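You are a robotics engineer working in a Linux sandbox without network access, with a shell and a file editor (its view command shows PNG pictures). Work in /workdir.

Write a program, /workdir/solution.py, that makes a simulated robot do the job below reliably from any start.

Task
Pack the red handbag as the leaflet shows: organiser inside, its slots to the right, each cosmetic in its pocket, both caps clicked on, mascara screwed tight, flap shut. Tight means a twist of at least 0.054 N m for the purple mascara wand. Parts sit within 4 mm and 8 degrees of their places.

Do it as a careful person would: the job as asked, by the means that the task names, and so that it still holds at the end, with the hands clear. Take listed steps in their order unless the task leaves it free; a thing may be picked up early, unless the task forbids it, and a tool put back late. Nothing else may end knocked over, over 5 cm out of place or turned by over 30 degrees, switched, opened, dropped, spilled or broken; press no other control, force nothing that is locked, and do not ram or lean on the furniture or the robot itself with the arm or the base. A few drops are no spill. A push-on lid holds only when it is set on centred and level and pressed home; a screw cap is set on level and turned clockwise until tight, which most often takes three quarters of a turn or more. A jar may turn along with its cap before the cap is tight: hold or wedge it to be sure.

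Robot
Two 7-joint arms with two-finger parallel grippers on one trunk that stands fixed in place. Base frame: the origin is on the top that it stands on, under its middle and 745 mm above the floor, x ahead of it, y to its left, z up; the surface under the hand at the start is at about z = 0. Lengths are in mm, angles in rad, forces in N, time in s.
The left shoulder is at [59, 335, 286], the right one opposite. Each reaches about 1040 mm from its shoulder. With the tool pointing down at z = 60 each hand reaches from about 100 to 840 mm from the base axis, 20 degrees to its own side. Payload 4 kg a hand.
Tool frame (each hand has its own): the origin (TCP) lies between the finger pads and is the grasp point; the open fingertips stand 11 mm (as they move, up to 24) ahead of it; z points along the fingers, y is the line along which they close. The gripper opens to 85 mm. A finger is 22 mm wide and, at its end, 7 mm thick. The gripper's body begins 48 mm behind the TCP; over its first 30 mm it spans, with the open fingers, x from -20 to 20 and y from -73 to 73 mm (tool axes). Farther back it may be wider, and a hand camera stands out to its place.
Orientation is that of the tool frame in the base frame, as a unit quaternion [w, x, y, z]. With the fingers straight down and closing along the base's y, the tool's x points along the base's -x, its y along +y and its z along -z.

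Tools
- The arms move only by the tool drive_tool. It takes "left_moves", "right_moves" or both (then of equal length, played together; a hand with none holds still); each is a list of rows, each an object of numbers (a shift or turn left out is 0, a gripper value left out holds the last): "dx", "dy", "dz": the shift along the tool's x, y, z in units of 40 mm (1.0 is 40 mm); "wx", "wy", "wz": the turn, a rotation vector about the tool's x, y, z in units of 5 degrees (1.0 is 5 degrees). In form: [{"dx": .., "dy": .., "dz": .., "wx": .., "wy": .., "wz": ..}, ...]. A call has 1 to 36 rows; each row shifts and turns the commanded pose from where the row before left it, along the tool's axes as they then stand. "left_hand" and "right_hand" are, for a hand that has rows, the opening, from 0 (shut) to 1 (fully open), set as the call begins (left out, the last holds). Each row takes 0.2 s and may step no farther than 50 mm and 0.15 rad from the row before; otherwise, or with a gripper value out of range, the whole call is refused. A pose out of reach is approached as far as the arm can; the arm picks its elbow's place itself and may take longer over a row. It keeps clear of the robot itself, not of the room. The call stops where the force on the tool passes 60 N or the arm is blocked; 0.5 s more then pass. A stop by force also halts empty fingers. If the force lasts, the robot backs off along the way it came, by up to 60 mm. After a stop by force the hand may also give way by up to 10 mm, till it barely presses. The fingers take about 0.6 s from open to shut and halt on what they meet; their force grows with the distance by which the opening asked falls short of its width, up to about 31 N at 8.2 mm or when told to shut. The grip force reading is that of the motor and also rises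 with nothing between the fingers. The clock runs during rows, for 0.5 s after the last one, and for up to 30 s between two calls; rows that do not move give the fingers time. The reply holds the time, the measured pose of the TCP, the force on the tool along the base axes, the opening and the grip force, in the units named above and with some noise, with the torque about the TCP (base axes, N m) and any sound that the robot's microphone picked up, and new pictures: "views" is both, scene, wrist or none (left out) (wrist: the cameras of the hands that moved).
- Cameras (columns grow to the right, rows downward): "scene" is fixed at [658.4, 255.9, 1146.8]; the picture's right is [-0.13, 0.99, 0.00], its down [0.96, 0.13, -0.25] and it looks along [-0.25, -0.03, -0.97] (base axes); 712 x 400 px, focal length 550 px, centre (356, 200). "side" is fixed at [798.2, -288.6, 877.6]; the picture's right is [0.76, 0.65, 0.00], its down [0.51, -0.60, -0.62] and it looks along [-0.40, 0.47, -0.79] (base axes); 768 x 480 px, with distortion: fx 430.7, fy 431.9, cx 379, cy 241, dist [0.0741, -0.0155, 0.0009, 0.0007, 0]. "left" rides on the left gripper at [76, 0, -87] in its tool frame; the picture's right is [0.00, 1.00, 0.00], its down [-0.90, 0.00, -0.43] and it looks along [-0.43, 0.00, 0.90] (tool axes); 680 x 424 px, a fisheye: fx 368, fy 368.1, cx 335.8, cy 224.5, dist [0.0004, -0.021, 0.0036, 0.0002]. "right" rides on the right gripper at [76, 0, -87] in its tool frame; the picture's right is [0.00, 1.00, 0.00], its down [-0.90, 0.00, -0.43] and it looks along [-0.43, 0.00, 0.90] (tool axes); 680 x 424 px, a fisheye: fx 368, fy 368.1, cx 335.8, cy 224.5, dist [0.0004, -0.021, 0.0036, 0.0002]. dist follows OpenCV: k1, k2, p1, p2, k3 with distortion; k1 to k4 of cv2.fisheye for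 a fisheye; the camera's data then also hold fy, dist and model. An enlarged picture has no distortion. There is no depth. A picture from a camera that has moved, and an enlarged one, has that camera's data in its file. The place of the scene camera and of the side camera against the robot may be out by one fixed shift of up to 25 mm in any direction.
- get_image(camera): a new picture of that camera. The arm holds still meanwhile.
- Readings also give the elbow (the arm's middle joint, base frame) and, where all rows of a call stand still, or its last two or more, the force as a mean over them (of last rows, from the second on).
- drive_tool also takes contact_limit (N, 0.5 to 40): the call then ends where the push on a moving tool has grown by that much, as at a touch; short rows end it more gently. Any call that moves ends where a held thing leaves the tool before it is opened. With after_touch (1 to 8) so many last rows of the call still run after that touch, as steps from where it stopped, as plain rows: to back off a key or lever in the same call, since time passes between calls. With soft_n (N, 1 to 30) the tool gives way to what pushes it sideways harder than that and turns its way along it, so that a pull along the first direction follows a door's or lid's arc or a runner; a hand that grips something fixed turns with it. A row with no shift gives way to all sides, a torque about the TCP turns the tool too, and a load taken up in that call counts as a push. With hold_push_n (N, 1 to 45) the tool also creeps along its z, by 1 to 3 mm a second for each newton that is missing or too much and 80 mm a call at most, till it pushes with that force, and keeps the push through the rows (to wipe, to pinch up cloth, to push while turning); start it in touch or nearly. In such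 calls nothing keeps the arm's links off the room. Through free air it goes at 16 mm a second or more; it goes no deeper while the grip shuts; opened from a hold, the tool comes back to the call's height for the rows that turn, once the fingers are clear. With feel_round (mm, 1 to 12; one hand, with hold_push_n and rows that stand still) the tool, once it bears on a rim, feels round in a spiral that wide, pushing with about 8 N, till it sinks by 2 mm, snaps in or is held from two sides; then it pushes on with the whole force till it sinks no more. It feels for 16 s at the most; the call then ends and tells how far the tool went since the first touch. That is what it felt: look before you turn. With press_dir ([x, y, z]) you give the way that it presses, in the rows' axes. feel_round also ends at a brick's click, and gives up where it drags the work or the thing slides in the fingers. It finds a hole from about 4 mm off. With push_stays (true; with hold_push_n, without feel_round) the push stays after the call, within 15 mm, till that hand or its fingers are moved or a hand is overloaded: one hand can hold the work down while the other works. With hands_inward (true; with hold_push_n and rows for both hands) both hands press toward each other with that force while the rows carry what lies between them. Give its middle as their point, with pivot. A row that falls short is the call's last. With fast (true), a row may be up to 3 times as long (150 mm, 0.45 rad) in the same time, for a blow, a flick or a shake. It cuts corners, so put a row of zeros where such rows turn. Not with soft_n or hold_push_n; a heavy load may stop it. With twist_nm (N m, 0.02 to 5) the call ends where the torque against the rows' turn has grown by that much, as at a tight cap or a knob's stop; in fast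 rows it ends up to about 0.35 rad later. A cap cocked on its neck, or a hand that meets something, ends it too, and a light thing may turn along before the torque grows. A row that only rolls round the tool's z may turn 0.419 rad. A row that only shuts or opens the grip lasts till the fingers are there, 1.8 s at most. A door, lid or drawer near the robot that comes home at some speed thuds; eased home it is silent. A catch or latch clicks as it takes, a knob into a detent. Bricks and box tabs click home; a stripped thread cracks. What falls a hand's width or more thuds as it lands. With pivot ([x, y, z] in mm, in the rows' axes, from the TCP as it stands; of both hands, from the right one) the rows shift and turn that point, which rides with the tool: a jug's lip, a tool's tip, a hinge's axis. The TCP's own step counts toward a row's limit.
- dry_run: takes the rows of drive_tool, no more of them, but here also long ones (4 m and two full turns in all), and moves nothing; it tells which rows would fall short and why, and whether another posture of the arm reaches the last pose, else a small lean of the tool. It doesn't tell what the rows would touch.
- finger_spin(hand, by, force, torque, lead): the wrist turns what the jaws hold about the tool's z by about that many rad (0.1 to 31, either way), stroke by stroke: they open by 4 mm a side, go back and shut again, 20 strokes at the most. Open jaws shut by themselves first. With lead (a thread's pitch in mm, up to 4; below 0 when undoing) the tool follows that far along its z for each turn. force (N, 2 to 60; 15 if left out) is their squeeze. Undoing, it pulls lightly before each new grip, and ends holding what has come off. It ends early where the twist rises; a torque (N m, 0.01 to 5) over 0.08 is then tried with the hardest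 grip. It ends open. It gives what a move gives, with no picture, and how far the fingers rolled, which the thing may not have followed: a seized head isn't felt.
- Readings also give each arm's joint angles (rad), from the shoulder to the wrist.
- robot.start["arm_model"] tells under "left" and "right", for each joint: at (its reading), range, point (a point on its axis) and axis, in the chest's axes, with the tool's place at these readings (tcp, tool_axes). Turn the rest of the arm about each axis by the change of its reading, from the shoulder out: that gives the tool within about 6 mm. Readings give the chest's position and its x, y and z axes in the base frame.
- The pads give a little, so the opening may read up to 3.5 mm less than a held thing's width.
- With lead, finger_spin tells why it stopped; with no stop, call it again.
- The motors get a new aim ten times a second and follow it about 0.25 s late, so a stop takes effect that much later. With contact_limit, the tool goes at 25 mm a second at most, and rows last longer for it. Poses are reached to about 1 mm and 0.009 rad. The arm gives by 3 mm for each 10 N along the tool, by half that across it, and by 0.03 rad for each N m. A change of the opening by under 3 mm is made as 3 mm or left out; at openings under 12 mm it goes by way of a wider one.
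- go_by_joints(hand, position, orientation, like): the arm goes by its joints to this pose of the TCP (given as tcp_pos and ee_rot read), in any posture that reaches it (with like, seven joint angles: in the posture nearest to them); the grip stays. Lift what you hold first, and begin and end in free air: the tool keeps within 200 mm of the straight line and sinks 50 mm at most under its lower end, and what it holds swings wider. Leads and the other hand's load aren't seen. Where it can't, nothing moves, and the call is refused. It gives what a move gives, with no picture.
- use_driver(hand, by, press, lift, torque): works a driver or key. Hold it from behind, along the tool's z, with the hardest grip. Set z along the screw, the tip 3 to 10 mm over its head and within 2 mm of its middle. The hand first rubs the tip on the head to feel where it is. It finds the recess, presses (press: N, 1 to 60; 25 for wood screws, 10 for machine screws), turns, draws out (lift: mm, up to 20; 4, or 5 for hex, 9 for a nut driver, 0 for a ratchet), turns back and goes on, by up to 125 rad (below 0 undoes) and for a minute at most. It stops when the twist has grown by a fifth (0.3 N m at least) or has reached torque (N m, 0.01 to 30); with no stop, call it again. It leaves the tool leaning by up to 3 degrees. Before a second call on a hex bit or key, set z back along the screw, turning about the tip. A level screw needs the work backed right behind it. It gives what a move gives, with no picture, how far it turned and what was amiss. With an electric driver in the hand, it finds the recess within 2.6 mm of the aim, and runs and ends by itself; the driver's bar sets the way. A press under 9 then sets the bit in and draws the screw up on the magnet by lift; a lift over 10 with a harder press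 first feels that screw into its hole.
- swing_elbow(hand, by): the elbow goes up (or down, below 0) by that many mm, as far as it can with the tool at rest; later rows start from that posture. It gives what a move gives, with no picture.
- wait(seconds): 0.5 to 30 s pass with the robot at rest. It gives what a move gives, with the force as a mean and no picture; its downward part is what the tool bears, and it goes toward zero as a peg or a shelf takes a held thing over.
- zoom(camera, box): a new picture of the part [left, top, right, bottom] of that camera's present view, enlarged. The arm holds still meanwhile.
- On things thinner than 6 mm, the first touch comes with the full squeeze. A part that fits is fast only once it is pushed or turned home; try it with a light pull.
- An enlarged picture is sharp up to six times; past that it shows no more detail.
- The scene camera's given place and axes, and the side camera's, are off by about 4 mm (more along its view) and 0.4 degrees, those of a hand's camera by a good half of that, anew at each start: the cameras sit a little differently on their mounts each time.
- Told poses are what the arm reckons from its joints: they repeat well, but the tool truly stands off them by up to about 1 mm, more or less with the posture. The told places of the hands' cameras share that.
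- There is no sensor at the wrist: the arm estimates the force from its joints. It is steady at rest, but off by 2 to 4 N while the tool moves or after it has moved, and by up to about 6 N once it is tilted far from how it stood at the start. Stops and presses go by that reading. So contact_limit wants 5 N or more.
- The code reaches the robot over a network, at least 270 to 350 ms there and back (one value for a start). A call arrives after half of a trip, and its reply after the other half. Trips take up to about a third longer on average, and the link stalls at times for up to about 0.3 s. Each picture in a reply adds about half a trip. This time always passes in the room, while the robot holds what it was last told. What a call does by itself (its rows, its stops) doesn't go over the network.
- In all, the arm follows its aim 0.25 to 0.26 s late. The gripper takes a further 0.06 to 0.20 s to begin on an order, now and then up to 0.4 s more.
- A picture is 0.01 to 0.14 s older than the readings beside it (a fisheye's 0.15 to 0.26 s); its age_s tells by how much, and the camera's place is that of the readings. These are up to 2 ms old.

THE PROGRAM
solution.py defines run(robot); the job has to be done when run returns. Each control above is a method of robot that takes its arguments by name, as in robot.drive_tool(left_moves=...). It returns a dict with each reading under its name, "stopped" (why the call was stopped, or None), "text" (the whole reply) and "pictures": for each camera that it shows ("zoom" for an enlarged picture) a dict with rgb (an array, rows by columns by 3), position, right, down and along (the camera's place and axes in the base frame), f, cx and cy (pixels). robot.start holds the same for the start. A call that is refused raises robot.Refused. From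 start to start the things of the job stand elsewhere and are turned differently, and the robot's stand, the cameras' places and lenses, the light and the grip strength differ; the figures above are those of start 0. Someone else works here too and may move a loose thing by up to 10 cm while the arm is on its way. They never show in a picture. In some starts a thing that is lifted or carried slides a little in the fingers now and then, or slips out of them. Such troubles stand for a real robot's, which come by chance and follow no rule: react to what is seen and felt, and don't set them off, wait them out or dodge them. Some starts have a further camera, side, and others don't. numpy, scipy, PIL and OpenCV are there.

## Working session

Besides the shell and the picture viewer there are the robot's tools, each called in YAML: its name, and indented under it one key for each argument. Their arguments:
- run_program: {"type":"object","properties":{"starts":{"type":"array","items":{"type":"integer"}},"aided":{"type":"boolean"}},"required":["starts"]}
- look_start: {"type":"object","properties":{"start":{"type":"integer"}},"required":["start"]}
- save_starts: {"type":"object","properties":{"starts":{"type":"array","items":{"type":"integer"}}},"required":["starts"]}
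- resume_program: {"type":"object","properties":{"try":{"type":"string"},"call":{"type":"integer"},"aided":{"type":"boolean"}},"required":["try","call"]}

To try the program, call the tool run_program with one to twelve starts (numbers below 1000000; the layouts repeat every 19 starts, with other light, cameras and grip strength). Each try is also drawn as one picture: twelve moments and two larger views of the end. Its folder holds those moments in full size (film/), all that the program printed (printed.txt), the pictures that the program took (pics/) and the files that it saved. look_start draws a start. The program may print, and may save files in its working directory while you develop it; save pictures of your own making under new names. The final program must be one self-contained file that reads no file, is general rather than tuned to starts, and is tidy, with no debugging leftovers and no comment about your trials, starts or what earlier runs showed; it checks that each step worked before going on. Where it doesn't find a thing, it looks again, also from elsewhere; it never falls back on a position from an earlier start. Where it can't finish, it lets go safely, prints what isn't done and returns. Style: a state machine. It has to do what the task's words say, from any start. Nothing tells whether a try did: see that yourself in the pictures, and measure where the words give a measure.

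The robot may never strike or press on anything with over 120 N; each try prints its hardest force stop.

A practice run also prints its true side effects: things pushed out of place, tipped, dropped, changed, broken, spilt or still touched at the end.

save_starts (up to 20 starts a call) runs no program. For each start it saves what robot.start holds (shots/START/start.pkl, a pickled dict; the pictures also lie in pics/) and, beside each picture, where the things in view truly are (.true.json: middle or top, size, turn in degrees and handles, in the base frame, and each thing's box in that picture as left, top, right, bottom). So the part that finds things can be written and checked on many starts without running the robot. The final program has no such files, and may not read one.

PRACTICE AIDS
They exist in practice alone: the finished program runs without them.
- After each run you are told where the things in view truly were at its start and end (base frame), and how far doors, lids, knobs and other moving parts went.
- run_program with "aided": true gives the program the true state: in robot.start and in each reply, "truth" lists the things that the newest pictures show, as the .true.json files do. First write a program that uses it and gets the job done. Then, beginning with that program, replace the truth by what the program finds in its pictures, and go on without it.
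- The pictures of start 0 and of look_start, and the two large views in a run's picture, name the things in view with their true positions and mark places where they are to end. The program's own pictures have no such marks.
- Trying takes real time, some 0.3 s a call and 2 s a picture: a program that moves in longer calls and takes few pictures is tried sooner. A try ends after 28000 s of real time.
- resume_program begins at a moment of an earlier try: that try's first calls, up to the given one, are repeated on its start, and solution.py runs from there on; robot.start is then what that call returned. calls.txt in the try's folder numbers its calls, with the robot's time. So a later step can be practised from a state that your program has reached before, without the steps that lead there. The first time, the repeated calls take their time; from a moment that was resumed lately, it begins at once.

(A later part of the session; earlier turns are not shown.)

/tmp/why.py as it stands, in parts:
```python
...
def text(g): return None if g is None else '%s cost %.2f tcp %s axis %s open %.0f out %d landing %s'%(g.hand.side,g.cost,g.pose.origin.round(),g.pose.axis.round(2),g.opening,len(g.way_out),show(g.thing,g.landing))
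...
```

```bash
cd /workdir && cat src/e_hands.py
```

```text
# ---------------------------------------------------------------- hands

PARKS = {"left": Place.hand([285, 600, 400], 0.8), "right": Place.hand([300, -420, 380], -0.3)}
CRUISE, BERTH, WIDE, TOUCH = 150.0, 25.0, 85.0, 6.0


class Hand(Arm):
    """An arm with its camera and its load, which keeps clear of what is known to be on the table."""

    def __init__(self, robot, side, world):
        super().__init__(robot, side)
        picture = robot.start["pictures"][side]
        self.world, self.camera = world, Camera(picture)
        self.lens = self.pose.inverse() @ Place(picture["position"], np.transpose([picture[k] for k in CAMERA_AXES]))
        self.thing, self.hold, self.width, self.parked = None, None, 0.0, False

    def call(self, name, **arguments):
        super().call(name, **arguments)
        if self.thing:
            self.world.places[self.thing] = self.pose @ self.hold
            if self.opening < self.width - 3.0:
                thing, self.thing = self.thing, None
                raise Trouble(f"the {thing.name} slipped out of the fingers")

    def view(self, picture):
        return View(picture, self.camera, [(hand_shape(round(self.opening), False), self.pose)])

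    def look(self):
        view = self.view(self.ask("get_image", camera=self.side)["pictures"][self.side])
        self.world.balance(view)
        return view

    def zoom(self, *groups, margin=14):
        """An enlarged picture of these groups of points."""
        lens = self.pose @ self.lens
        whole = View({**self.camera.picture, "position": lens.origin, **dict(zip(CAMERA_AXES, lens.axes.T))}, self.camera)
        pixels = whole.project(np.concatenate(groups))
        low, high = np.maximum(pixels.min(0) - margin, 0), np.minimum(pixels.max(0) + margin, [whole.width, whole.height])
        if (high - low).min() < 2 * margin:
            return self.look()
        return self.view(self.ask("zoom", camera=self.side, box=[*low.tolist(), *high.tolist()])["pictures"]["zoom"])

    def bulk(self, opening):
        """Points on the hand and its load, in the tool's frame."""
        points = hand_shape(round(opening)).skin
        return np.concatenate([points, self.hold.out(self.thing.skin)]) if self.thing else points

    def room(self, points, *poses):
        return self.world.room(points, poses, [self.thing])

    def cleared(self, pose, opening):
        """The pose, raised until the hand is well clear of everything."""
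        while self.room(self.bulk(opening), pose) < 12.0 and pose.origin[2] < 450:
            pose = pose.shifted(15.0 * UP)
        return pose

    def can_visit(self, pose):
        return self.reaches(pose, pose.raised_to(max(pose.origin[2], CRUISE + 45.0)))

    def vantage(self, eye, point, psi):
        """A pose, turned to about psi, that has the camera at eye and the point in the clear part of its picture."""
        for turn in sorted(np.radians(np.arange(-180, 180, 15)), key=abs):
            for lean in (0.3, 0.0, 0.55):
                pose = Place.hand(eye, psi + turn, lean).nudged(np.r_[-self.lens.origin, 0, 0, 0])
                x, y, z = (pose @ self.lens).within(point)
                if abs(x) < 0.7 * z and -0.42 * z < y < 0.15 * z and self.may_reach(pose):
                    if self.room(self.bulk(WIDE), pose, pose.shifted(40 * UP)) > 20.0 and self.can_visit(pose):
                        return pose
        return None

    def move(self, *goals, **options):
        if not self.go(*goals, **options):
            raise Trouble(f"the {self.side} hand was held up on its way")

    def aloft(self, pose):
        """The pose, raised as far into the free air as the arm may take it."""
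        higher = [pose.raised_to(z) for z in (360.0, 330.0, 300.0, 270.0) if z > pose.origin[2]]
        return next(filter(self.reaches, higher), pose)

    def route(self, goal, points):
        """The corners of the lowest way across to over the goal that is clear for these points on the hand."""
        best = (np.inf, None)
        for floor in np.arange(CRUISE + 15.0, 350.0, 30.0):
            ends = [pose.shifted(max(0.0, floor - pose.out(points)[:, 2].min()) * UP) for pose in (self.pose, goal)]
            corners = [pose.shifted(max(0.0, floor - pose.out(points)[:, 2].min()) * UP) for pose in self.swing(*ends)]
            corners = ends[:1] + corners + ends[1:]
            swept = np.concatenate([pose.out(points) for pose in ends[:1] + between(corners, 15.0)])
            crowding = sum(BERTH - room for room in self.world.clearances(swept, [self.thing, self.world.trunk], BERTH))
            best = min(best, (crowding + floor / 100, corners), key=lambda entry: entry[0])
            if crowding < 0.5:
                break
        return best[1]

    def hop(self, goal, opening=None):
        """Get to a goal that rows can't reach, by the joints and through the free air."""
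        self.go(self.aloft(self.pose))
        try:
            self.jump(self.aloft(goal))
        except Refusal:  # An upper arm that has rolled over can only be righted where it stands upright.
            near = Place.hand(at_height(self.shoulder + 300.0 * heading(self.radial(self.pose.origin)), 360.0), self.pose.psi)
            self.move(near)
            self.jump(near)
            self.jump(self.aloft(goal))
        self.move(goal, opening=opening)

    def draw_in(self, top):
        """Go up nearer to the shoulder, where the arm can't go straight up to this pose."""
        inward = -70.0 * heading(self.radial(top.origin))
        way = [self.pose, self.pose.shifted(inward), top.shifted(inward)]
        if self.world.room(self.bulk(self.opening), way, [self.thing, self.world.trunk]) < 1.0:
            raise Trouble(f"the {self.side} hand has no room to rise")
        self.move(*way[1:])

    def travel(self, goal, opening=None):
        """Go up, across and down to the goal."""
        points = np.concatenate([self.bulk(width) for width in (self.opening, opening) if width is not None])
        first, *corners = self.route(goal, points)
        while self.off(first) > 3.0 and self.falls_short(self.go(first)):
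            self.draw_in(first)
            first, *corners = self.route(goal, points)
        self.parked, way = False, between([self.pose] + corners)
        if self.prepare(way)[1] or self.falls_short(self.follow(way, opening=opening)):
            self.hop(corners[-1], opening)
        self.raise_elbow(150.0)
        if self.off(goal) > 3.0 and self.falls_short(self.go(goal)):
            self.hop(goal)

    def falls_short(self, arrived):
        """Whether the last move ended out of the arm's reach; one that was stopped is a trouble."""
        if not arrived and self.reading["stopped"]:
            raise Trouble(f"the {self.side} hand was stopped on its way")
        return not arrived

    def withdraw(self):
        """Let go of what isn't carried, and get out and up from wherever the hand is."""
        if self.lift > TOUCH:
            self.ease()
        if not self.thing and self.read("gripper_force") > 5.0 and self.opening > 2.0:
            self.grip(self.opening + 6.0)
        lowest = self.pose.out(self.bulk(self.opening))[:, 2].min()
        if lowest < CRUISE:
            out = self.pose if self.thing else self.pose.backed(40.0)
            self.go(out, out.raised_to(max(out.origin[2], self.pose.origin[2] + CRUISE - lowest)), step=25.0)

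    def park(self):
        if not self.parked:
            self.travel(PARKS[self.side])
            self.raise_elbow()
            self.parked = True
            if self.sag() > 80.0:
                with suppress(Refusal):
                    self.hop(PARKS[self.side])

    def feel(self, goal, step=4.0):
        """Move to the goal, but stop at a touch; tell how far short of it the hand ended."""
        self.go(goal, step=step, contact_limit=TOUCH)
        return float(np.linalg.norm(self.pose.origin - goal.origin))

    def take(self, thing, width):
        """Shut the jaws on the thing."""
        if not width - 4.5 < self.grip(0.0) < width + 2.5:
            self.grip(width + 10.0)
            raise Trouble(f"the {thing.name} is not between the fingers")
        self.thing, self.width = thing, self.opening
        self.hold = self.pose.inverse() @ self.world.places[thing]

    def release(self, spare):
        self.thing = None
        self.grip(self.width + spare)

    def put_down(self):
        """Lower the load, if there is one, until it touches, and let go."""
        if self.thing:
            self.feel(self.pose.shifted(-(self.pose.out(self.bulk(self.opening))[:, 2].min() + 4.0) * UP), 3.0)
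            self.release(12.0)

    def check_hold(self, view):
        """Find where the load now sits between the pads; a slide or a tilt has to fit clearly better than none."""
        thing, pads, held = self.thing, self.pose.backed(7.0 - tip_reach(self.width)), self.pose @ self.hold
        patches, best = self.world.patches([view], thing, held), (0.3, held)
        for slide, tilt in ((0, 0), (4, 0), (9, 0), (15, 0), (-5, 0), (-11, 0), (0, -0.1), (0, 0.1), (0, -0.28), (0, 0.28)):
            guess = pads.nudged([0, 0, slide, 0, tilt, 0]) @ pads.inverse() @ held
            spread = [0.5 if slide else 1.2, 1.2, 3.0 if slide else 0.4, 0.01, 0.08 if tilt else 0.012, 0.01]
            place, share = self.world.fit([view], thing, guess, pads, spread, (3.0, 1.5, 1.0, 0.6))
            score = (share + self.world.agreement(patches, place, 0.0)) / 2 - 0.08 * bool(slide) - 0.14 * bool(tilt)
            best = max(best, (score, place), key=lambda entry: entry[0])
        self.hold, self.world.places[thing] = self.pose.inverse() @ best[1], best[1]

    def roll(self, angle, step=0.33, **options):
        """Turn clockwise about the fingers; tell whether nothing stopped that."""
        rows = int(np.ceil(abs(angle) / step)) or 1
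        return self.drive([[0, 0, 0, 0, 0, angle / rows]] * rows + [np.zeros(6)], **options)

    def rewind(self, stroke):
        """Roll to where a stroke of this angle begins that lies in the middle of the wrist's range."""
        self.roll(self.sign * self.read("joint angles")[6] - stroke / 2)

    def bear(self, force):
        """Push along the fingers with this force."""
        self.drive([np.zeros(6)] * 6, hold_push_n=force)

    def ease(self):
        """Take the push off."""
        self.drive([np.r_[(0.32 * max(self.lift, 0.0) + 1.0) * UP @ self.pose.axes, 0, 0, 0], np.zeros(6), np.zeros(6)])


# ---------------------------------------------------------------- grasps

class Grasp:
    """A way to hold a thing: the hand's pose, the width between the pads and how awkward it is."""

    def __init__(self, pose, width, cost, direct=False):
        self.pose, self.width, self.cost, self.direct = pose, width, cost, direct
        self.thing = self.source = self.hand = self.opening = self.way_out = self.landing = None


def alike(pose, other, angle):
    """Whether two poses are turned alike, within this angle."""
    return bool((pose.axes * other.axes).sum(0).min() > np.cos(angle))


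def can_stand(thing, hold):
    """Whether the thing can be stood on the board out of this hold."""
    return thing is not WAND and hold.axis[2] <= 0.0


def standing_grasps(thing, place, psi):
    """From above or at a lean; psi is the turn that the hand will have when it packs the thing."""
    round_ = isinstance(thing, Turned)
    for number, (point, turn, width) in enumerate(thing.holds):
        tips = place.out(thing.middle) + about_z(place.yaw) @ (np.array(point, float) - thing.middle)
        for extra in np.radians(np.arange(-180, 180, 15)) if round_ else (0.0, np.pi):
            for lean in np.radians([0, -9, 9, -18, 18, -27, 27, -36, 36, -45, 45]):
                pose = Place.hand(tips, (psi if round_ else place.yaw + turn) + extra, lean).backed(tip_reach(width))
                direct = upright(place) and number == 0 and lean == 0 and (round_ or extra == 0)
                yield Grasp(pose, width, 0.1 * abs(extra) + (0.0 if direct else 2.0 + 0.3 * number + abs(lean)), direct)


def lying_grasps(thing, place):
    """Across its body, leaning toward its head so that it can be stood up; or, for a box or a plain tube, by its ends."""
    body, round_, axis = thing.body, isinstance(thing, Turned), bearing(place.axis)
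    floor = place.out(thing.middle)[2] - thing.half[0] if round_ else place.out(thing.corners)[:, 2].min()
    width = 2 * body.half[0 if round_ or abs(place.axes[2, 0]) < 0.5 else 1]
    for (side, sign), lean, tilt, along in product(((0.0, -1.0), (np.pi, 1.0)), np.radians([45, 36, 54, 28, 15, 0]),
                                                   np.radians([0, -10, 10, -20, 20] if round_ else [0]), (0.0, 0.5, -0.3)):
        tips = place.out((max(11.0, body.place.origin[2] - 5.0) + along * body.half[2]) * UP)
        pose = Place(tips, rotvec(tilt * place.axis) @ Place.hand(tips, axis + side, sign * lean).axes).backed(tip_reach(width))
        low = min(pose.out(hand_shape(round(w), False).skin)[:, 2].min() for w in (width, width + 8))
        deeper = min(4.0, (low - floor - 2.0) / -pose.axis[2])
        if deeper > 0.5 - 5.0 * np.tan(lean):
            yield Grasp(pose.backed(-deeper), width, 2.0 + abs(lean - np.pi / 4) + 2 * abs(tilt) + 1.2 * bool(along),
                        thing is WAND and lean > 0.7 and tilt == along == 0)
    if not round_ or len(thing.sections) == 1:
        for side, aside in product((-QUARTER, QUARTER), (0.0, -3.5, 3.5, -7.0, 7.0, -10.0, 10.0)):
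            tips = at_height(place.out(thing.middle), floor + 3.0) + aside * heading(axis + side)
            yield Grasp(Place.hand(tips, axis + side).backed(tip_reach(thing.length)), thing.length, 2.5 + 0.009 * aside**2)


class Planner:
    """Chooses how a thing is taken up and, where it can't be packed from that grasp, where it is set down first."""

    HOVER, DETOUR = 70.0, 2.5

    def __init__(self, world, hands):
        self.world, self.hands = world, hands
        self.failures, self.missed, self.cleared = [], [], []

    def wariness(self, grasp, hand):
        """What it adds to a grasp's cost that grasps like it have failed."""
        return sum(0.5 * alike(other.pose, grasp.pose, 0.2) + 0.4 * (abs(other.pose.axes[:, 1] @ grasp.pose.axes[:, 1]) > 0.98)
                   for other in self.failures if other.hand is hand and other.width == grasp.width)

    def plan(self, thing, place, limit=np.inf, to_pack=True):
        """The least awkward grasp that works, or None."""
        psi = self.world.places[BAG].yaw + thing.holds[0][1]
        options = list(product(lying_grasps(thing, place) if lying(place) else standing_grasps(thing, place, psi), self.hands))
        costs = [grasp.cost + (hand is not self.hands[0]) * (1.0 + 2.0 * grasp.direct) + self.wariness(grasp, hand)
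                 for grasp, hand in options]
        best = None
        for number in np.argsort(costs):
            if costs[number] >= limit:
                break
            grasp, hand = options[number]
            grasp = Grasp(grasp.pose, grasp.width, costs[number], to_pack and grasp.direct and hand is self.hands[0])
            if self.work_out(grasp, hand, thing, place, limit):
                best, limit = grasp, grasp.cost
        return best

    def unblock(self, thing, packed):
        """A grasp that takes one of the thing's loose neighbours away to make room, or None."""
        places = self.world.places
        gaps = {other: apart(place.out(other.middle), places[thing].out(thing.middle))
                for other, place in self.world.others([thing, *packed, *self.cleared]) if other in (*POCKETS, *SEATS)}
        for other in sorted(gaps, key=gaps.get):
            grasp = gaps[other] < 120.0 and self.plan(other, places[other], to_pack=False)
            if grasp:
                self.cleared.append(other)
                return grasp
        return None

    def sweep(self, thing, place):
        """A hand and the path of its shut fingers that push the thing along the board to where it can be grasped, or None.

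        The thing may graze the bag on its way, and nothing else.
        """
        world, axis = self.world, bearing(place.axis) if lying(place) else place.yaw
        angles = sorted(world.places[BAG].yaw + np.radians(np.arange(0, 360, 30)), key=lambda a: abs(np.sin(2 * (a - axis))))
        for length, angle in product((45.0, 90.0, 140.0), angles):
            slide = [place.shifted(3.0 * UP + along * heading(angle)) for along in (5.0, length + 15.0)]
            if (world.inside_board(slide[1].out(thing.middle)) > 10.0 and world.room(thing.skin, slide, [thing, BAG]) > 1.0
                    and world.room((thing.skin + 2 * thing.middle) / 3, slide, [thing]) > 0.0):
                pusher = next(self.pushers(thing, place, angle, length), None)
                if pusher and self.plan(thing, place.shifted(length * heading(angle))):
                    return pusher
        return None

    def pushers(self, thing, place, angle, length):
        """The hands and paths that push the thing this way and this far."""
        skin, floor, way = hand_shape(0).skin, place.out(thing.skin)[:, 2].min(), heading(angle)
        for aside, lean, turn in product((0.0, -6.0, 6.0), (0.0, 0.3, -0.3, 0.55, -0.55, 0.8, -0.8), (1, 3, 0, 2)):
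            tips = at_height(place.out(thing.body.place.origin), floor + 3.0 + 11.0 * abs(np.sin(lean)))
            start = Place.hand(tips + aside * np.cross(UP, way), angle + turn * QUARTER, lean).backed(tip_reach(0.0))
            while thing.distance(place.within(start.out(skin))).min() < 3.0:
                start = start.shifted(-2.0 * way)
            end, clear = (start.shifted((length + extra) * way) for extra in (3.0, -2.0))
            path = [start.backed(self.HOVER), start, end, clear, clear.backed(self.HOVER)]
            stretches = ([start, end], [start, path[0], path[0].shifted(170.0 * UP)], [*path[3:], path[4].shifted(170.0 * UP)])
            if all(self.world.room(skin, stretch, [thing], 2.0) > 1.5 for stretch in stretches):
                yield from ((hand, path) for hand in self.hands
                            if hand.reaches(start, end) and hand.can_visit(path[0]) and hand.can_visit(path[4]))

    def work_out(self, grasp, hand, thing, place, limit):
        """Fill in the grasp's details and tell whether it can be done at less than this cost."""
        pose, hover, hold = grasp.pose, grasp.pose.backed(self.HOVER), grasp.pose.inverse() @ place
        if not hand.may_reach(pose) or not (grasp.direct or can_stand(thing, hold) or grasp.cost + self.DETOUR < limit):
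            return False
        way_in = [pose.backed(8.0), hover, hover.shifted(170.0 * UP)]
        rooms = {}
        for spare in (14.0, 8.0):
            opening = min(WIDE, grasp.width + spare)
            skin = hand_shape(round(opening)).skin
            if self.world.room(skin, [pose], [thing], 2.0) > 1.0:
                rooms[opening] = min(self.world.room(skin, way_in, [thing], 8.0), spare / 2 + 1.0)
        if not rooms:
            return False
        grasp.thing, grasp.source, grasp.hand, grasp.opening = thing, place, hand, max(rooms, key=rooms.get)
        grasp.cost += 0.03 * (8.0 - rooms[grasp.opening]) ** 2 + 0.5 * max(0.0, abs(hand.twist(pose)) - 2.0)
        if rooms[grasp.opening] < 1.5 or grasp.cost >= limit:
            return False
        grasp.way_out = self.way_out(thing, grasp, hold)
        if grasp.way_out is None or not (hand.reaches(pose, grasp.way_out[-1]) and hand.can_visit(hover)):
            return False
        grasp.cost += 0.5 * (len(grasp.way_out) > 1)
        if not grasp.direct:
            grasp.landing = self.landing(hand, thing, hold, grasp.width, [np.eye(3)])
            if grasp.landing is None and not upright(place) and grasp.cost + self.DETOUR < limit:
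                grasp.cost += self.DETOUR
                turns = [0.0] if lying(place) else [-QUARTER, QUARTER]
                tilts = [rotvec(turn * pose.axes[:, 1]) @ place.axes for turn in turns]
                grasp.landing = self.landing(hand, thing, hold, grasp.width, tilts)
        return (grasp.direct or grasp.landing is not None) and grasp.cost < limit

    def way_out(self, thing, grasp, hold):
        """Poses that lead straight up with the load, or first sideways from under what overhangs it."""
        hand, load = hand_shape(round(grasp.width)).skin, hold.out(thing.skin)
        rise = CRUISE - grasp.pose.out(np.concatenate([hand, load]))[:, 2].min()
        slides = [length * heading(a * np.pi / 4) for length in (50.0, 110.0) for a in range(8)]
        for slide in [None] + slides:
            low = [] if slide is None else [grasp.pose.shifted(5.0 * UP + share * slide) for share in (0.0, 0.3, 1.0)]
            high = [([grasp.pose] + low)[-1].shifted(up * UP) for up in (15.0, rise)]
            if (self.world.room(hand, low + high, [thing], 2.0) > 1.5 and self.world.room(load, low[1:], [thing], 2.0) > 0.5
                    and self.world.room(load, high, [thing, BOARD, STAND], 2.0) > 1.5):
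                return low[::2] + high[-1:]
        return None

    def spots(self, thing):
        """A few points on the board with much room round them."""
        board = self.world.places[BOARD]
        flat = np.mgrid[-120:121:20, -340:341:20, BOARD_TOP:BOARD_TOP + 1].reshape(3, -1).T
        points, found = board.out(flat), []
        columns = points + np.outer([10, 60, 120, 190], UP)[:, None]
        rooms = [other.distance(place.within(columns)).min(0) for other, place in self.world.others([thing, BOARD])]
        rooms += [np.hypot(*(flat - rest).T[:2]) + 10.0 for rest in RESTS.values()]
        rooms = np.minimum(np.min(rooms + [(BOARD.half - np.abs(flat[:, :2])).min(1) + 20.0], 0), 90.0)
        rooms -= 0.02 * np.hypot(*(points - self.world.places[thing].origin).T[:2])
        for number in np.argsort(rooms)[::-1]:
            if len(found) < 4 and rooms[number] > 30.0 and all(apart(points[number], p) > 70.0 for p in found):
                found.append(points[number])
        return found

    def landing(self, hand, thing, hold, width, tilts):
        """A place on the board, with one of these tilts, where the hand can leave the thing nearer to being packed."""
        skin, yaw = hand_shape(round(min(WIDE, width + 14.0))).skin, self.world.places[BAG].yaw
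        if not can_stand(thing, hold) and any(tilt[2, 2] > 0.9 for tilt in tilts):
            return None
        for spot in self.spots(thing):
            places = [self.world.resting(thing, about_z(yaw + turn) @ tilt, spot, BOARD_TOP)
                      for tilt in tilts for turn in np.radians(np.arange(0, 360, 20))]
            for place in sorted(places, key=lambda p: abs(hand.twist(p @ hold.inverse()))):
                pose = place @ hold.inverse()
                around = [pose.shifted(150.0 * UP), pose.shifted(12.0 * UP), pose.backed(30.0), pose.backed(60.0)]
                if (hand.may_reach(pose) and not any(alike(pose, other, 0.5) for other in self.missed)
                        and self.world.room(skin, [pose], [thing]) > 1.0
                        and self.world.room(skin, around, [thing], 10.0) > 9.0
                        and self.world.room(thing.skin, [place.shifted(up * UP) for up in (15, 110)], [thing], 12.0) > 10.0
                        and hand.reaches(pose, around[0], around[-1])
                        and self.plan(thing, place, 1.0 if upright(place) else 4.0)):
                    return place
        return None

    def divert(self, grasp):
        """Give a grasp whose landing was not reached another one, or else the place where the thing was taken up."""
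        hand = grasp.hand
        self.missed.append(grasp.landing @ hand.hold.inverse())
        grasp.landing = self.landing(hand, grasp.thing, hand.hold, grasp.width, [grasp.landing.axes]) or grasp.source
```

```bash
cd /workdir && ls runs/066_start198/pics | grep png | tail -40; sed -n '300,420p' runs/066_start198/calls.txt | cut -c1-170
```

```text
115_zoom.png
125_zoom.png
127_zoom.png
136_zoom.png
140_zoom.png
149_zoom.png
151_zoom.png
173_zoom.png
177_zoom.png
186_zoom.png
188_zoom.png
210_zoom.png
212_zoom.png
221_zoom.png
223_zoom.png
307_zoom.png
310_zoom.png
319_zoom.png
323_zoom.png
330_left.png
333_zoom.png
337_zoom.png
341_zoom.png
344_left.png
347_left.png
350_zoom.png
353_zoom.png
357_zoom.png
366_left.png
369_zoom.png
373_zoom.png
377_zoom.png
380_left.png
382_left.png
386_zoom.png
389_zoom.png
393_zoom.png
401_left.png
403_left.png
408_zoom.png
300 572.7 s drive_tool
301 573.0 s get_image
302 577.1 s drive_tool
303 577.4 s get_image
304 583.1 s drive_tool
305 584.3 s drive_tool
306 584.6 s zoom
307 586.9 s drive_tool
308 589.9 s drive_tool
309 590.1 s zoom
310 593.0 s drive_tool
311 594.8 s drive_tool
312 596.0 s drive_tool
313 596.3 s zoom
314 599.3 s drive_tool
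315 601.9 s drive_tool
316 603.5 s drive_tool
317 604.8 s drive_tool
318 607.0 s drive_tool
319 608.3 s drive_tool
320 610.5 s drive_tool
321 610.8 s get_image
322 614.0 s drive_tool
323 615.2 s drive_tool
324 615.5 s zoom
325 617.0 s drive_tool
326 619.9 s drive_tool
327 621.0 s drive_tool
328 621.3 s zoom
329 624.4 s drive_tool
330 627.0 s drive_tool
331 628.2 s drive_tool
332 628.5 s zoom
333 630.4 s drive_tool
334 632.5 s drive_tool
335 632.8 s get_image
336 636.8 s drive_tool
337 637.1 s get_image
338 642.8 s drive_tool
339 644.0 s drive_tool
340 644.3 s zoom
341 646.5 s drive_tool
342 649.5 s drive_tool
343 649.8 s zoom
344 652.6 s drive_tool
345 654.4 s drive_tool
346 655.6 s drive_tool
347 655.9 s zoom
348 658.6 s drive_tool
349 661.2 s drive_tool
350 662.8 s drive_tool
351 664.2 s drive_tool
352 666.4 s drive_tool
353 667.7 s drive_tool
354 669.5 s drive_tool
355 669.8 s get_image
356 672.2 s drive_tool
357 672.5 s get_image
358 682.3 s drive_tool
359 684.1 s drive_tool
360 685.3 s drive_tool
361 685.6 s zoom
362 687.3 s drive_tool
363 692.7 s drive_tool
364 694.1 s swing_elbow
```

```bash
cd /workdir && python3 - <<'E'
from PIL import Image, ImageDraw
import glob
fs=sorted(glob.glob('runs/066_start198/pics/*.png'))
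fs=[f for f in fs if int(f.split('/')[-1][:3])>=323]
print(fs)
W,H=400,300
im=Image.new('RGB',(W*4,H*5))
for i,f in enumerate(fs[:20]):
    a=Image.open(f).convert('RGB'); a.thumbnail((W,H)); 
    d=ImageDraw.Draw(a); d.text((2,2),f.split('/')[-1],fill=(255,255,0))
    im.paste(a,((i%4)*W,(i//4)*H))
im.save('my/a.png')
E
cat src/c_models.py
```

```text
['runs/066_start198/pics/323_zoom.png', 'runs/066_start198/pics/330_left.png', 'runs/066_start198/pics/333_zoom.png', 'runs/066_start198/pics/337_zoom.png', 'runs/066_start198/pics/341_zoom.png', 'runs/066_start198/pics/344_left.png', 'runs/066_start198/pics/347_left.png', 'runs/066_start198/pics/350_zoom.png', 'runs/066_start198/pics/353_zoom.png', 'runs/066_start198/pics/357_zoom.png', 'runs/066_start198/pics/366_left.png', 'runs/066_start198/pics/369_zoom.png', 'runs/066_start198/pics/373_zoom.png', 'runs/066_start198/pics/377_zoom.png', 'runs/066_start198/pics/380_left.png', 'runs/066_start198/pics/382_left.png', 'runs/066_start198/pics/386_zoom.png', 'runs/066_start198/pics/389_zoom.png', 'runs/066_start198/pics/393_zoom.png', 'runs/066_start198/pics/401_left.png', 'runs/066_start198/pics/403_left.png', 'runs/066_start198/pics/408_zoom.png']
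# ---------------------------------------------------------------- the things of the job
# The bag's frame has x toward its front and y toward the right end of the leaflet's drawings.

BOARD_TOP, RIM, BAG_FLOOR = 22.0, 137.0, 28.0
HINGE, FLAP_OPEN, FLAP_LONG, FLAP_LIP = np.array([-46.0, 0.0, 140.0]), np.radians(172.0), 98.8, 66.0
DECK, POCKET_FLOOR, PLAY = 35.0, 7.0, 0.4
FACES = np.array([heading(k * np.pi / 8) for k in range(8)] + [UP])


class Solid:
    """A box with rounded upright edges, which is a cylinder when they are fully round."""

    def __init__(self, half, low, high, corner=0.0, colour=None, at=(0.0, 0.0), frame=Place(np.zeros(3))):
        self.half, self.corner, self.colour = np.array([*half, (high - low) / 2]), corner, colour
        self.place = frame @ Place([*at, (low + high) / 2])
        self.reach = np.abs(FACES) @ (self.half - [corner, corner, 0]) + corner * (FACES[:, 2] == 0)

    def distance(self, q):
        q = np.abs(self.place.within(q)) - self.half + [self.corner, self.corner, 0]
        x, y, height = q[..., 0], q[..., 1], q[..., 2]
        side = np.hypot(np.maximum(x, 0), np.maximum(y, 0)) + np.minimum(np.maximum(x, y), 0) - self.corner
        return np.hypot(np.maximum(side, 0), np.maximum(height, 0)) + np.minimum(np.maximum(side, height), 0)

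    def crossing(self, eye, rays):
        """How far along each ray it enters and leaves; infinitely far where it misses."""
        start, speed = FACES @ self.place.within(eye), rays @ (self.place.axes @ FACES.T) + 1e-12
        span = self.reach / np.abs(speed)
        enters, leaves = (-start / speed - span).max(-1), (-start / speed + span).min(-1)
        return np.where((enters < leaves) & (leaves > 0), enters, np.inf), leaves

    def skin(self, spacing):
        counts = np.maximum(2, 2 * (self.half[1::-1] - self.corner) / spacing).astype(int)
        round_ = self.corner >= self.half[:2].max()
        border = (ring([0, 0, 0], self.corner, max(12, int(5 * self.corner / spacing))) if round_
                  else oblong([0, 0, 0], *self.half[:2], self.corner, counts))[0]
        levels = np.linspace(-self.half[2], self.half[2], 2 + int(2 * self.half[2] / spacing))
        ends = [0.5 * border[::2] + z * UP for z in levels[[0, -1]]]
        return self.place.out(np.concatenate([border + z * UP for z in levels] + ends))


def disc(radius, low, high, colour=None, at=(0.0, 0.0)):
    return Solid((radius, radius), low, high, radius, colour, at)


class Thing:
    """Something made of solids, described in its own frame with z up and its foot at the origin.

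    One that can be packed has holds: where the fingertips go, the hand's turn against it and the width between the pads.
    The first is the one for packing. A tube has a hollow: the height and radius of its mouth.
    """

    holds, hollow = (), None

    def __init__(self, name, colour, solids):
        self.name, self.colour, self.solids = name, colour, solids
        corners = np.concatenate([s.place.out(s.half * (np.indices((2, 2, 2)).reshape(3, -1).T * 2 - 1)) for s in solids])
        self.corners, self.length, self.half = corners, corners[:, 2].max(), np.abs(corners[:, :2]).max(0)
        self.middle = (corners.max(0) + corners.min(0)) / 2
        self.body = max(solids, key=lambda solid: solid.half.prod())
        self.radius = float(np.linalg.norm(corners - self.middle, axis=1).max())

    def distance(self, q):
        return np.min([solid.distance(q) for solid in self.solids], 0)

    def entries(self, eye, rays):
        return np.array([solid.crossing(eye, rays)[0] for solid in self.solids])

    @cached_property
    def skin(self):
        return np.concatenate([solid.skin(float(np.clip(solid.half.min() / 2, 4, 12))) for solid in self.solids])


class Turned(Thing):
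    """A round thing, as sections (from, to, radius at from, radius at to, colour) along its axis."""

    def __init__(self, name, colour, sections, grip, turn, hollow=None):
        super().__init__(name, colour, [disc((r0 + r1) / 2, z0, z1, tint) for z0, z1, r0, r1, tint in sections])
        self.sections, self.hollow = sections, hollow
        self.holds = [(grip * UP, turn, 2 * max(min(r0, r1) for _, z1, r0, r1, _ in sections if z1 > grip))]

    def outline(self, eye):
        """The contour as seen from eye, as groups of (points, tangents, outward, colour, visible)."""
        groups, away, toward = [], max(np.hypot(eye[0], eye[1]), self.half[0] + 0.5), bearing(eye)
        for k, (z0, z1, r0, r1, colour) in enumerate(self.sections):
            share = np.linspace(0, 1, max(2, int((z1 - z0) / 2.5)) + 2)[1:-1, None]
            curves, visible = [], []
            for side in (-1, 1):
                out = heading(toward + side * np.arccos(r0 / away))
                points = (z0 + share * (z1 - z0)) * UP + r0 * out
                curves.append((points, np.tile(UP, (len(share), 1)), np.tile(out, (len(share), 1))))
                visible.append(np.full(len(share), r0 == r1 and away > r0 + 3))
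            below = self.sections[k - 1][3] if k else 0.0
            above = self.sections[k + 1][2] if k + 1 < len(self.sections) else 0.0
            for z, r, face, step in ((z0, r0, -1.0, r0 - below), (z1, r1, 1.0, r1 - above)):
                if step > 1.0:
                    points, tangents, out = ring([0, 0, z - 0.3 * face], r - 0.2, 32)
                    curves.append((points, tangents, out + face * UP))
                    visible.append(((eye - points) * out).sum(1) * (eye[2] - z) * face < 0)
            groups.append((*joined(curves), colour, np.concatenate(visible)))
        return groups


class Slab(Thing):
    """A flat box with rounded edges that stands on its side, long along its x."""

    def __init__(self, name, colour, half, length, rounding=0.0, holds=()):
        super().__init__(name, colour, [Solid(half, 0.0, length, rounding, colour)])
        self.rounding, self.holds = rounding, holds

    def outline(self, eye):
        core, curves, visible = self.solids[0].half - self.rounding, [], []
        for k in range(3):
            along, first, second = np.roll(np.eye(3), -k, 0)
            s = np.linspace(-1, 1, int(np.clip(core[k] / 1.5, 4, 60)))[:, None] * (core[k] - 1.0)
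            for a in (first, -first):
                for b in (second, -second):
                    centre = self.middle + (a + b) * core
                    out = unit(np.cross(along, eye - centre))
                    out *= np.sign(out @ (a + b))
                    points = centre + self.rounding * out + s * along
                    curves.append((points, np.tile(along, (len(s), 1)), np.tile(out, (len(s), 1))))
                    visible.append(np.full(len(s), min(out @ a, out @ b) > 0))
        return [(*joined(curves), self.colour, np.concatenate(visible))]


LIPSTICK = Turned("lipstick", "gold", [(0, 34, 9.5, 9.5, "gold"), (34, 56.5, 6.9, 6.9, "gold"), (56.5, 65, 5.7, 5.7, "red"),
                                       (65, 71, 5.7, 2.0, "red")], 43.0, QUARTER)
MASCARA = Turned("mascara", "purple", [(0, 62, 8.0, 8.0, "purple")], 46.0, QUARTER, hollow=(62.0, 3.5))
PERFUME = Turned("perfume", "teal", [(0, 60, 11.5, 11.5, "teal"), (60, 72, 7.6, 7.6, None), (72, 79, 6.2, 6.2, None),
                                     (79, 80, 6.2, 5.4, None)], 44.0, -QUARTER)
SERUM = Turned("serum", "orange", [(0, 50, 14.0, 14.0, "orange"), (50, 55, 13.0, 9.0, "orange"), (55, 69, 9.5, 9.5, None),
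                                   (69, 93, 6.0, 6.0, None)], 57.0, QUARTER)
LIPSTICK_CAP = Turned("lipstick cap", "gold", [(0, 42, 9.5, 9.5, "gold")], 28.0, QUARTER, hollow=(0.0, 7.0))
PERFUME_CAP = Turned("perfume cap", "teal", [(0, 26, 11.5, 11.5, "teal")], 10.0, -QUARTER, hollow=(0.0, 7.5))
WAND = Turned("mascara wand", "purple", [(0, 18, 2.6, 2.6, "black"), (18, 48, 1.6, 1.6, "black"), (48, 83, 8.0, 8.0, "purple")],
              69.0, -QUARTER)
CARTON = Slab("highlighter carton", "pink", (23.0, 8.0), 72.0, 0.5, [((0, 0, 54), 0.0, 16.0), ((0, 0, 54), QUARTER, 46.0)])
COMPACT = Slab("blusher compact", "black", (22.0, 6.0), 60.0, 3.8, [((0, -5, 47), -QUARTER, 44.0), ((0, 0, 42), 0.0, 12.0)])
BOARD = Slab("work board", None, (160.0, 380.0), BOARD_TOP)
STAND = Thing("wand stand", None, [disc(22.0, 0.0, 5.0), disc(7.0, 5.0, 54.0)])
# The room that is left to the leaflet, which leans back on its stand; the origin is the middle of its front edge.
LEAFLET = Thing("leaflet", None, [Solid((100.0, 260.0), 0.0, 340.0, at=(-100, 0), frame=Place(0 * UP, rotvec([0, -0.63, 0])))])

POCKETS = {LIPSTICK: -96.0, MASCARA: -64.0, PERFUME: -31.0, SERUM: 33.0, CARTON: 69.0, COMPACT: 101.0}
SEATS = {PERFUME_CAP: (PERFUME, 60.0), LIPSTICK_CAP: (LIPSTICK, 34.0), WAND: (MASCARA, 14.0)}
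# The board's own places for the things, in its frame.
RESTS = {LIPSTICK: (25, -330, 10), MASCARA: (25, -260, 10), PERFUME: (25, -190, 10), LIPSTICK_CAP: (105, -330, 10),
         WAND: (105, -260, 28), PERFUME_CAP: (105, -190, 22), SERUM: (70, 200, 22), CARTON: (-40, 220, 10),
         COMPACT: (-40, 300, 10), STAND: (105, -260, 22)}


class Organiser(Thing):
    holds = [((0, 0, 72), 0.0, 8.0), ((0, 0, 76), QUARTER, 38.0)] + [((0, y, 12), QUARTER, 66.0) for y in (-45, 45, -85, 85)]

    def __init__(self):
        super().__init__("organiser", "beige", [Solid((33.0, 116.0), 0.0, DECK, 16.5, "beige"),
                                                Solid((19.0, 4.0), DECK, 100.0, colour="beige")])
        self.border = oblong([0, 0, DECK], 33.0, 116.0, 16.5, (30, 12))
        self.mouths = joined([oblong([0, y, DECK], *(thing.half + 0.5), counts=(5, 12)) if isinstance(thing, Slab)
                              else ring([0, y, DECK], thing.half[0] + PLAY) for thing, y in POCKETS.items()])

    def outline(self, eye):
        facing_away = ((self.border[0] - eye) * self.border[2]).sum(1) > 0
        return [(*self.mouths, "black", np.ones(len(self.mouths[0]), bool)), (*self.border, None, facing_away)]


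class Bag(Thing):
    """The hollow bag, with its flap turned open by this angle."""

    def __init__(self, flap):
        hinge = Place(HINGE, rotvec([0, -flap, 0]))
        super().__init__("handbag", "red", [Solid((44.8, 123.6), BOARD_TOP, RIM, 28.0, "red"),
                                            Solid((FLAP_LONG / 2, 127.0), -2.5, 2.5, 0.0, "red", (FLAP_LONG / 2, 0), hinge),
                                            Solid((2.5, 127.0), -FLAP_LIP, 0.0, 0.0, "red", (FLAP_LONG - 2.5, 0), hinge)])
        self.inside = Solid((41.8, 120.6), BAG_FLOOR, 2000.0, 25.0)
        self.rim = oblong([0, 0, RIM - 0.7], 44.8, 123.6, 28.0, (36, 16))

    def distance(self, q):
        shell = np.maximum(self.solids[0].distance(q), -self.inside.distance(q))
        return np.min([shell] + [solid.distance(q) for solid in self.solids[1:]], 0)

    def entries(self, eye, rays):
        found, (enters, leaves) = super().entries(eye, rays), self.inside.crossing(eye, rays)
        found[0] = np.where((enters <= found[0]) & (found[0] < leaves), leaves, found[0])
        return found

    def outline(self, eye):
        points, _, outward = self.rim
        return [(*self.rim, "red", (((points - eye) * outward).sum(1) > 0) & (points[:, 0] > -30))]


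@lru_cache(maxsize=None)
def hand_shape(opening, with_wrist=True):
    """The fingers, and the gripper's body, camera and wrist behind them, in the tool's frame."""
    tip, half, solids = tip_reach(opening), opening / 2, []
    for side in (-1, 1):
        for wide, inner, outer, near, far in ((11, half, half + 7, 0, 6.5), (11, half, half + 13.3, 6.5, 40),
                                              (14, half, half + 32, 40, 52), (16, half / 2, half + 44, 52, 72)):
            solids.append(Solid((wide, (outer - inner) / 2), tip - far, tip - near, colour="robot",
                                at=(0, side * (inner + outer) / 2)))
    if with_wrist:
        solids += [Solid((21, 67 + opening / 12), -90, -47), disc(43, -170, -84), disc(51, -360, -166),
                   Solid((17, 24), -134, -78, at=(-45, 0)), Solid((25, 26), -124, -75, at=(81, 0)),
                   Solid((27, 50), -179, -120, at=(63, 0))]
    return Thing("hand", None, solids)


ORGANISER, BAG, SHUT_BAG = Organiser(), Bag(FLAP_OPEN), Bag(0.0)
```

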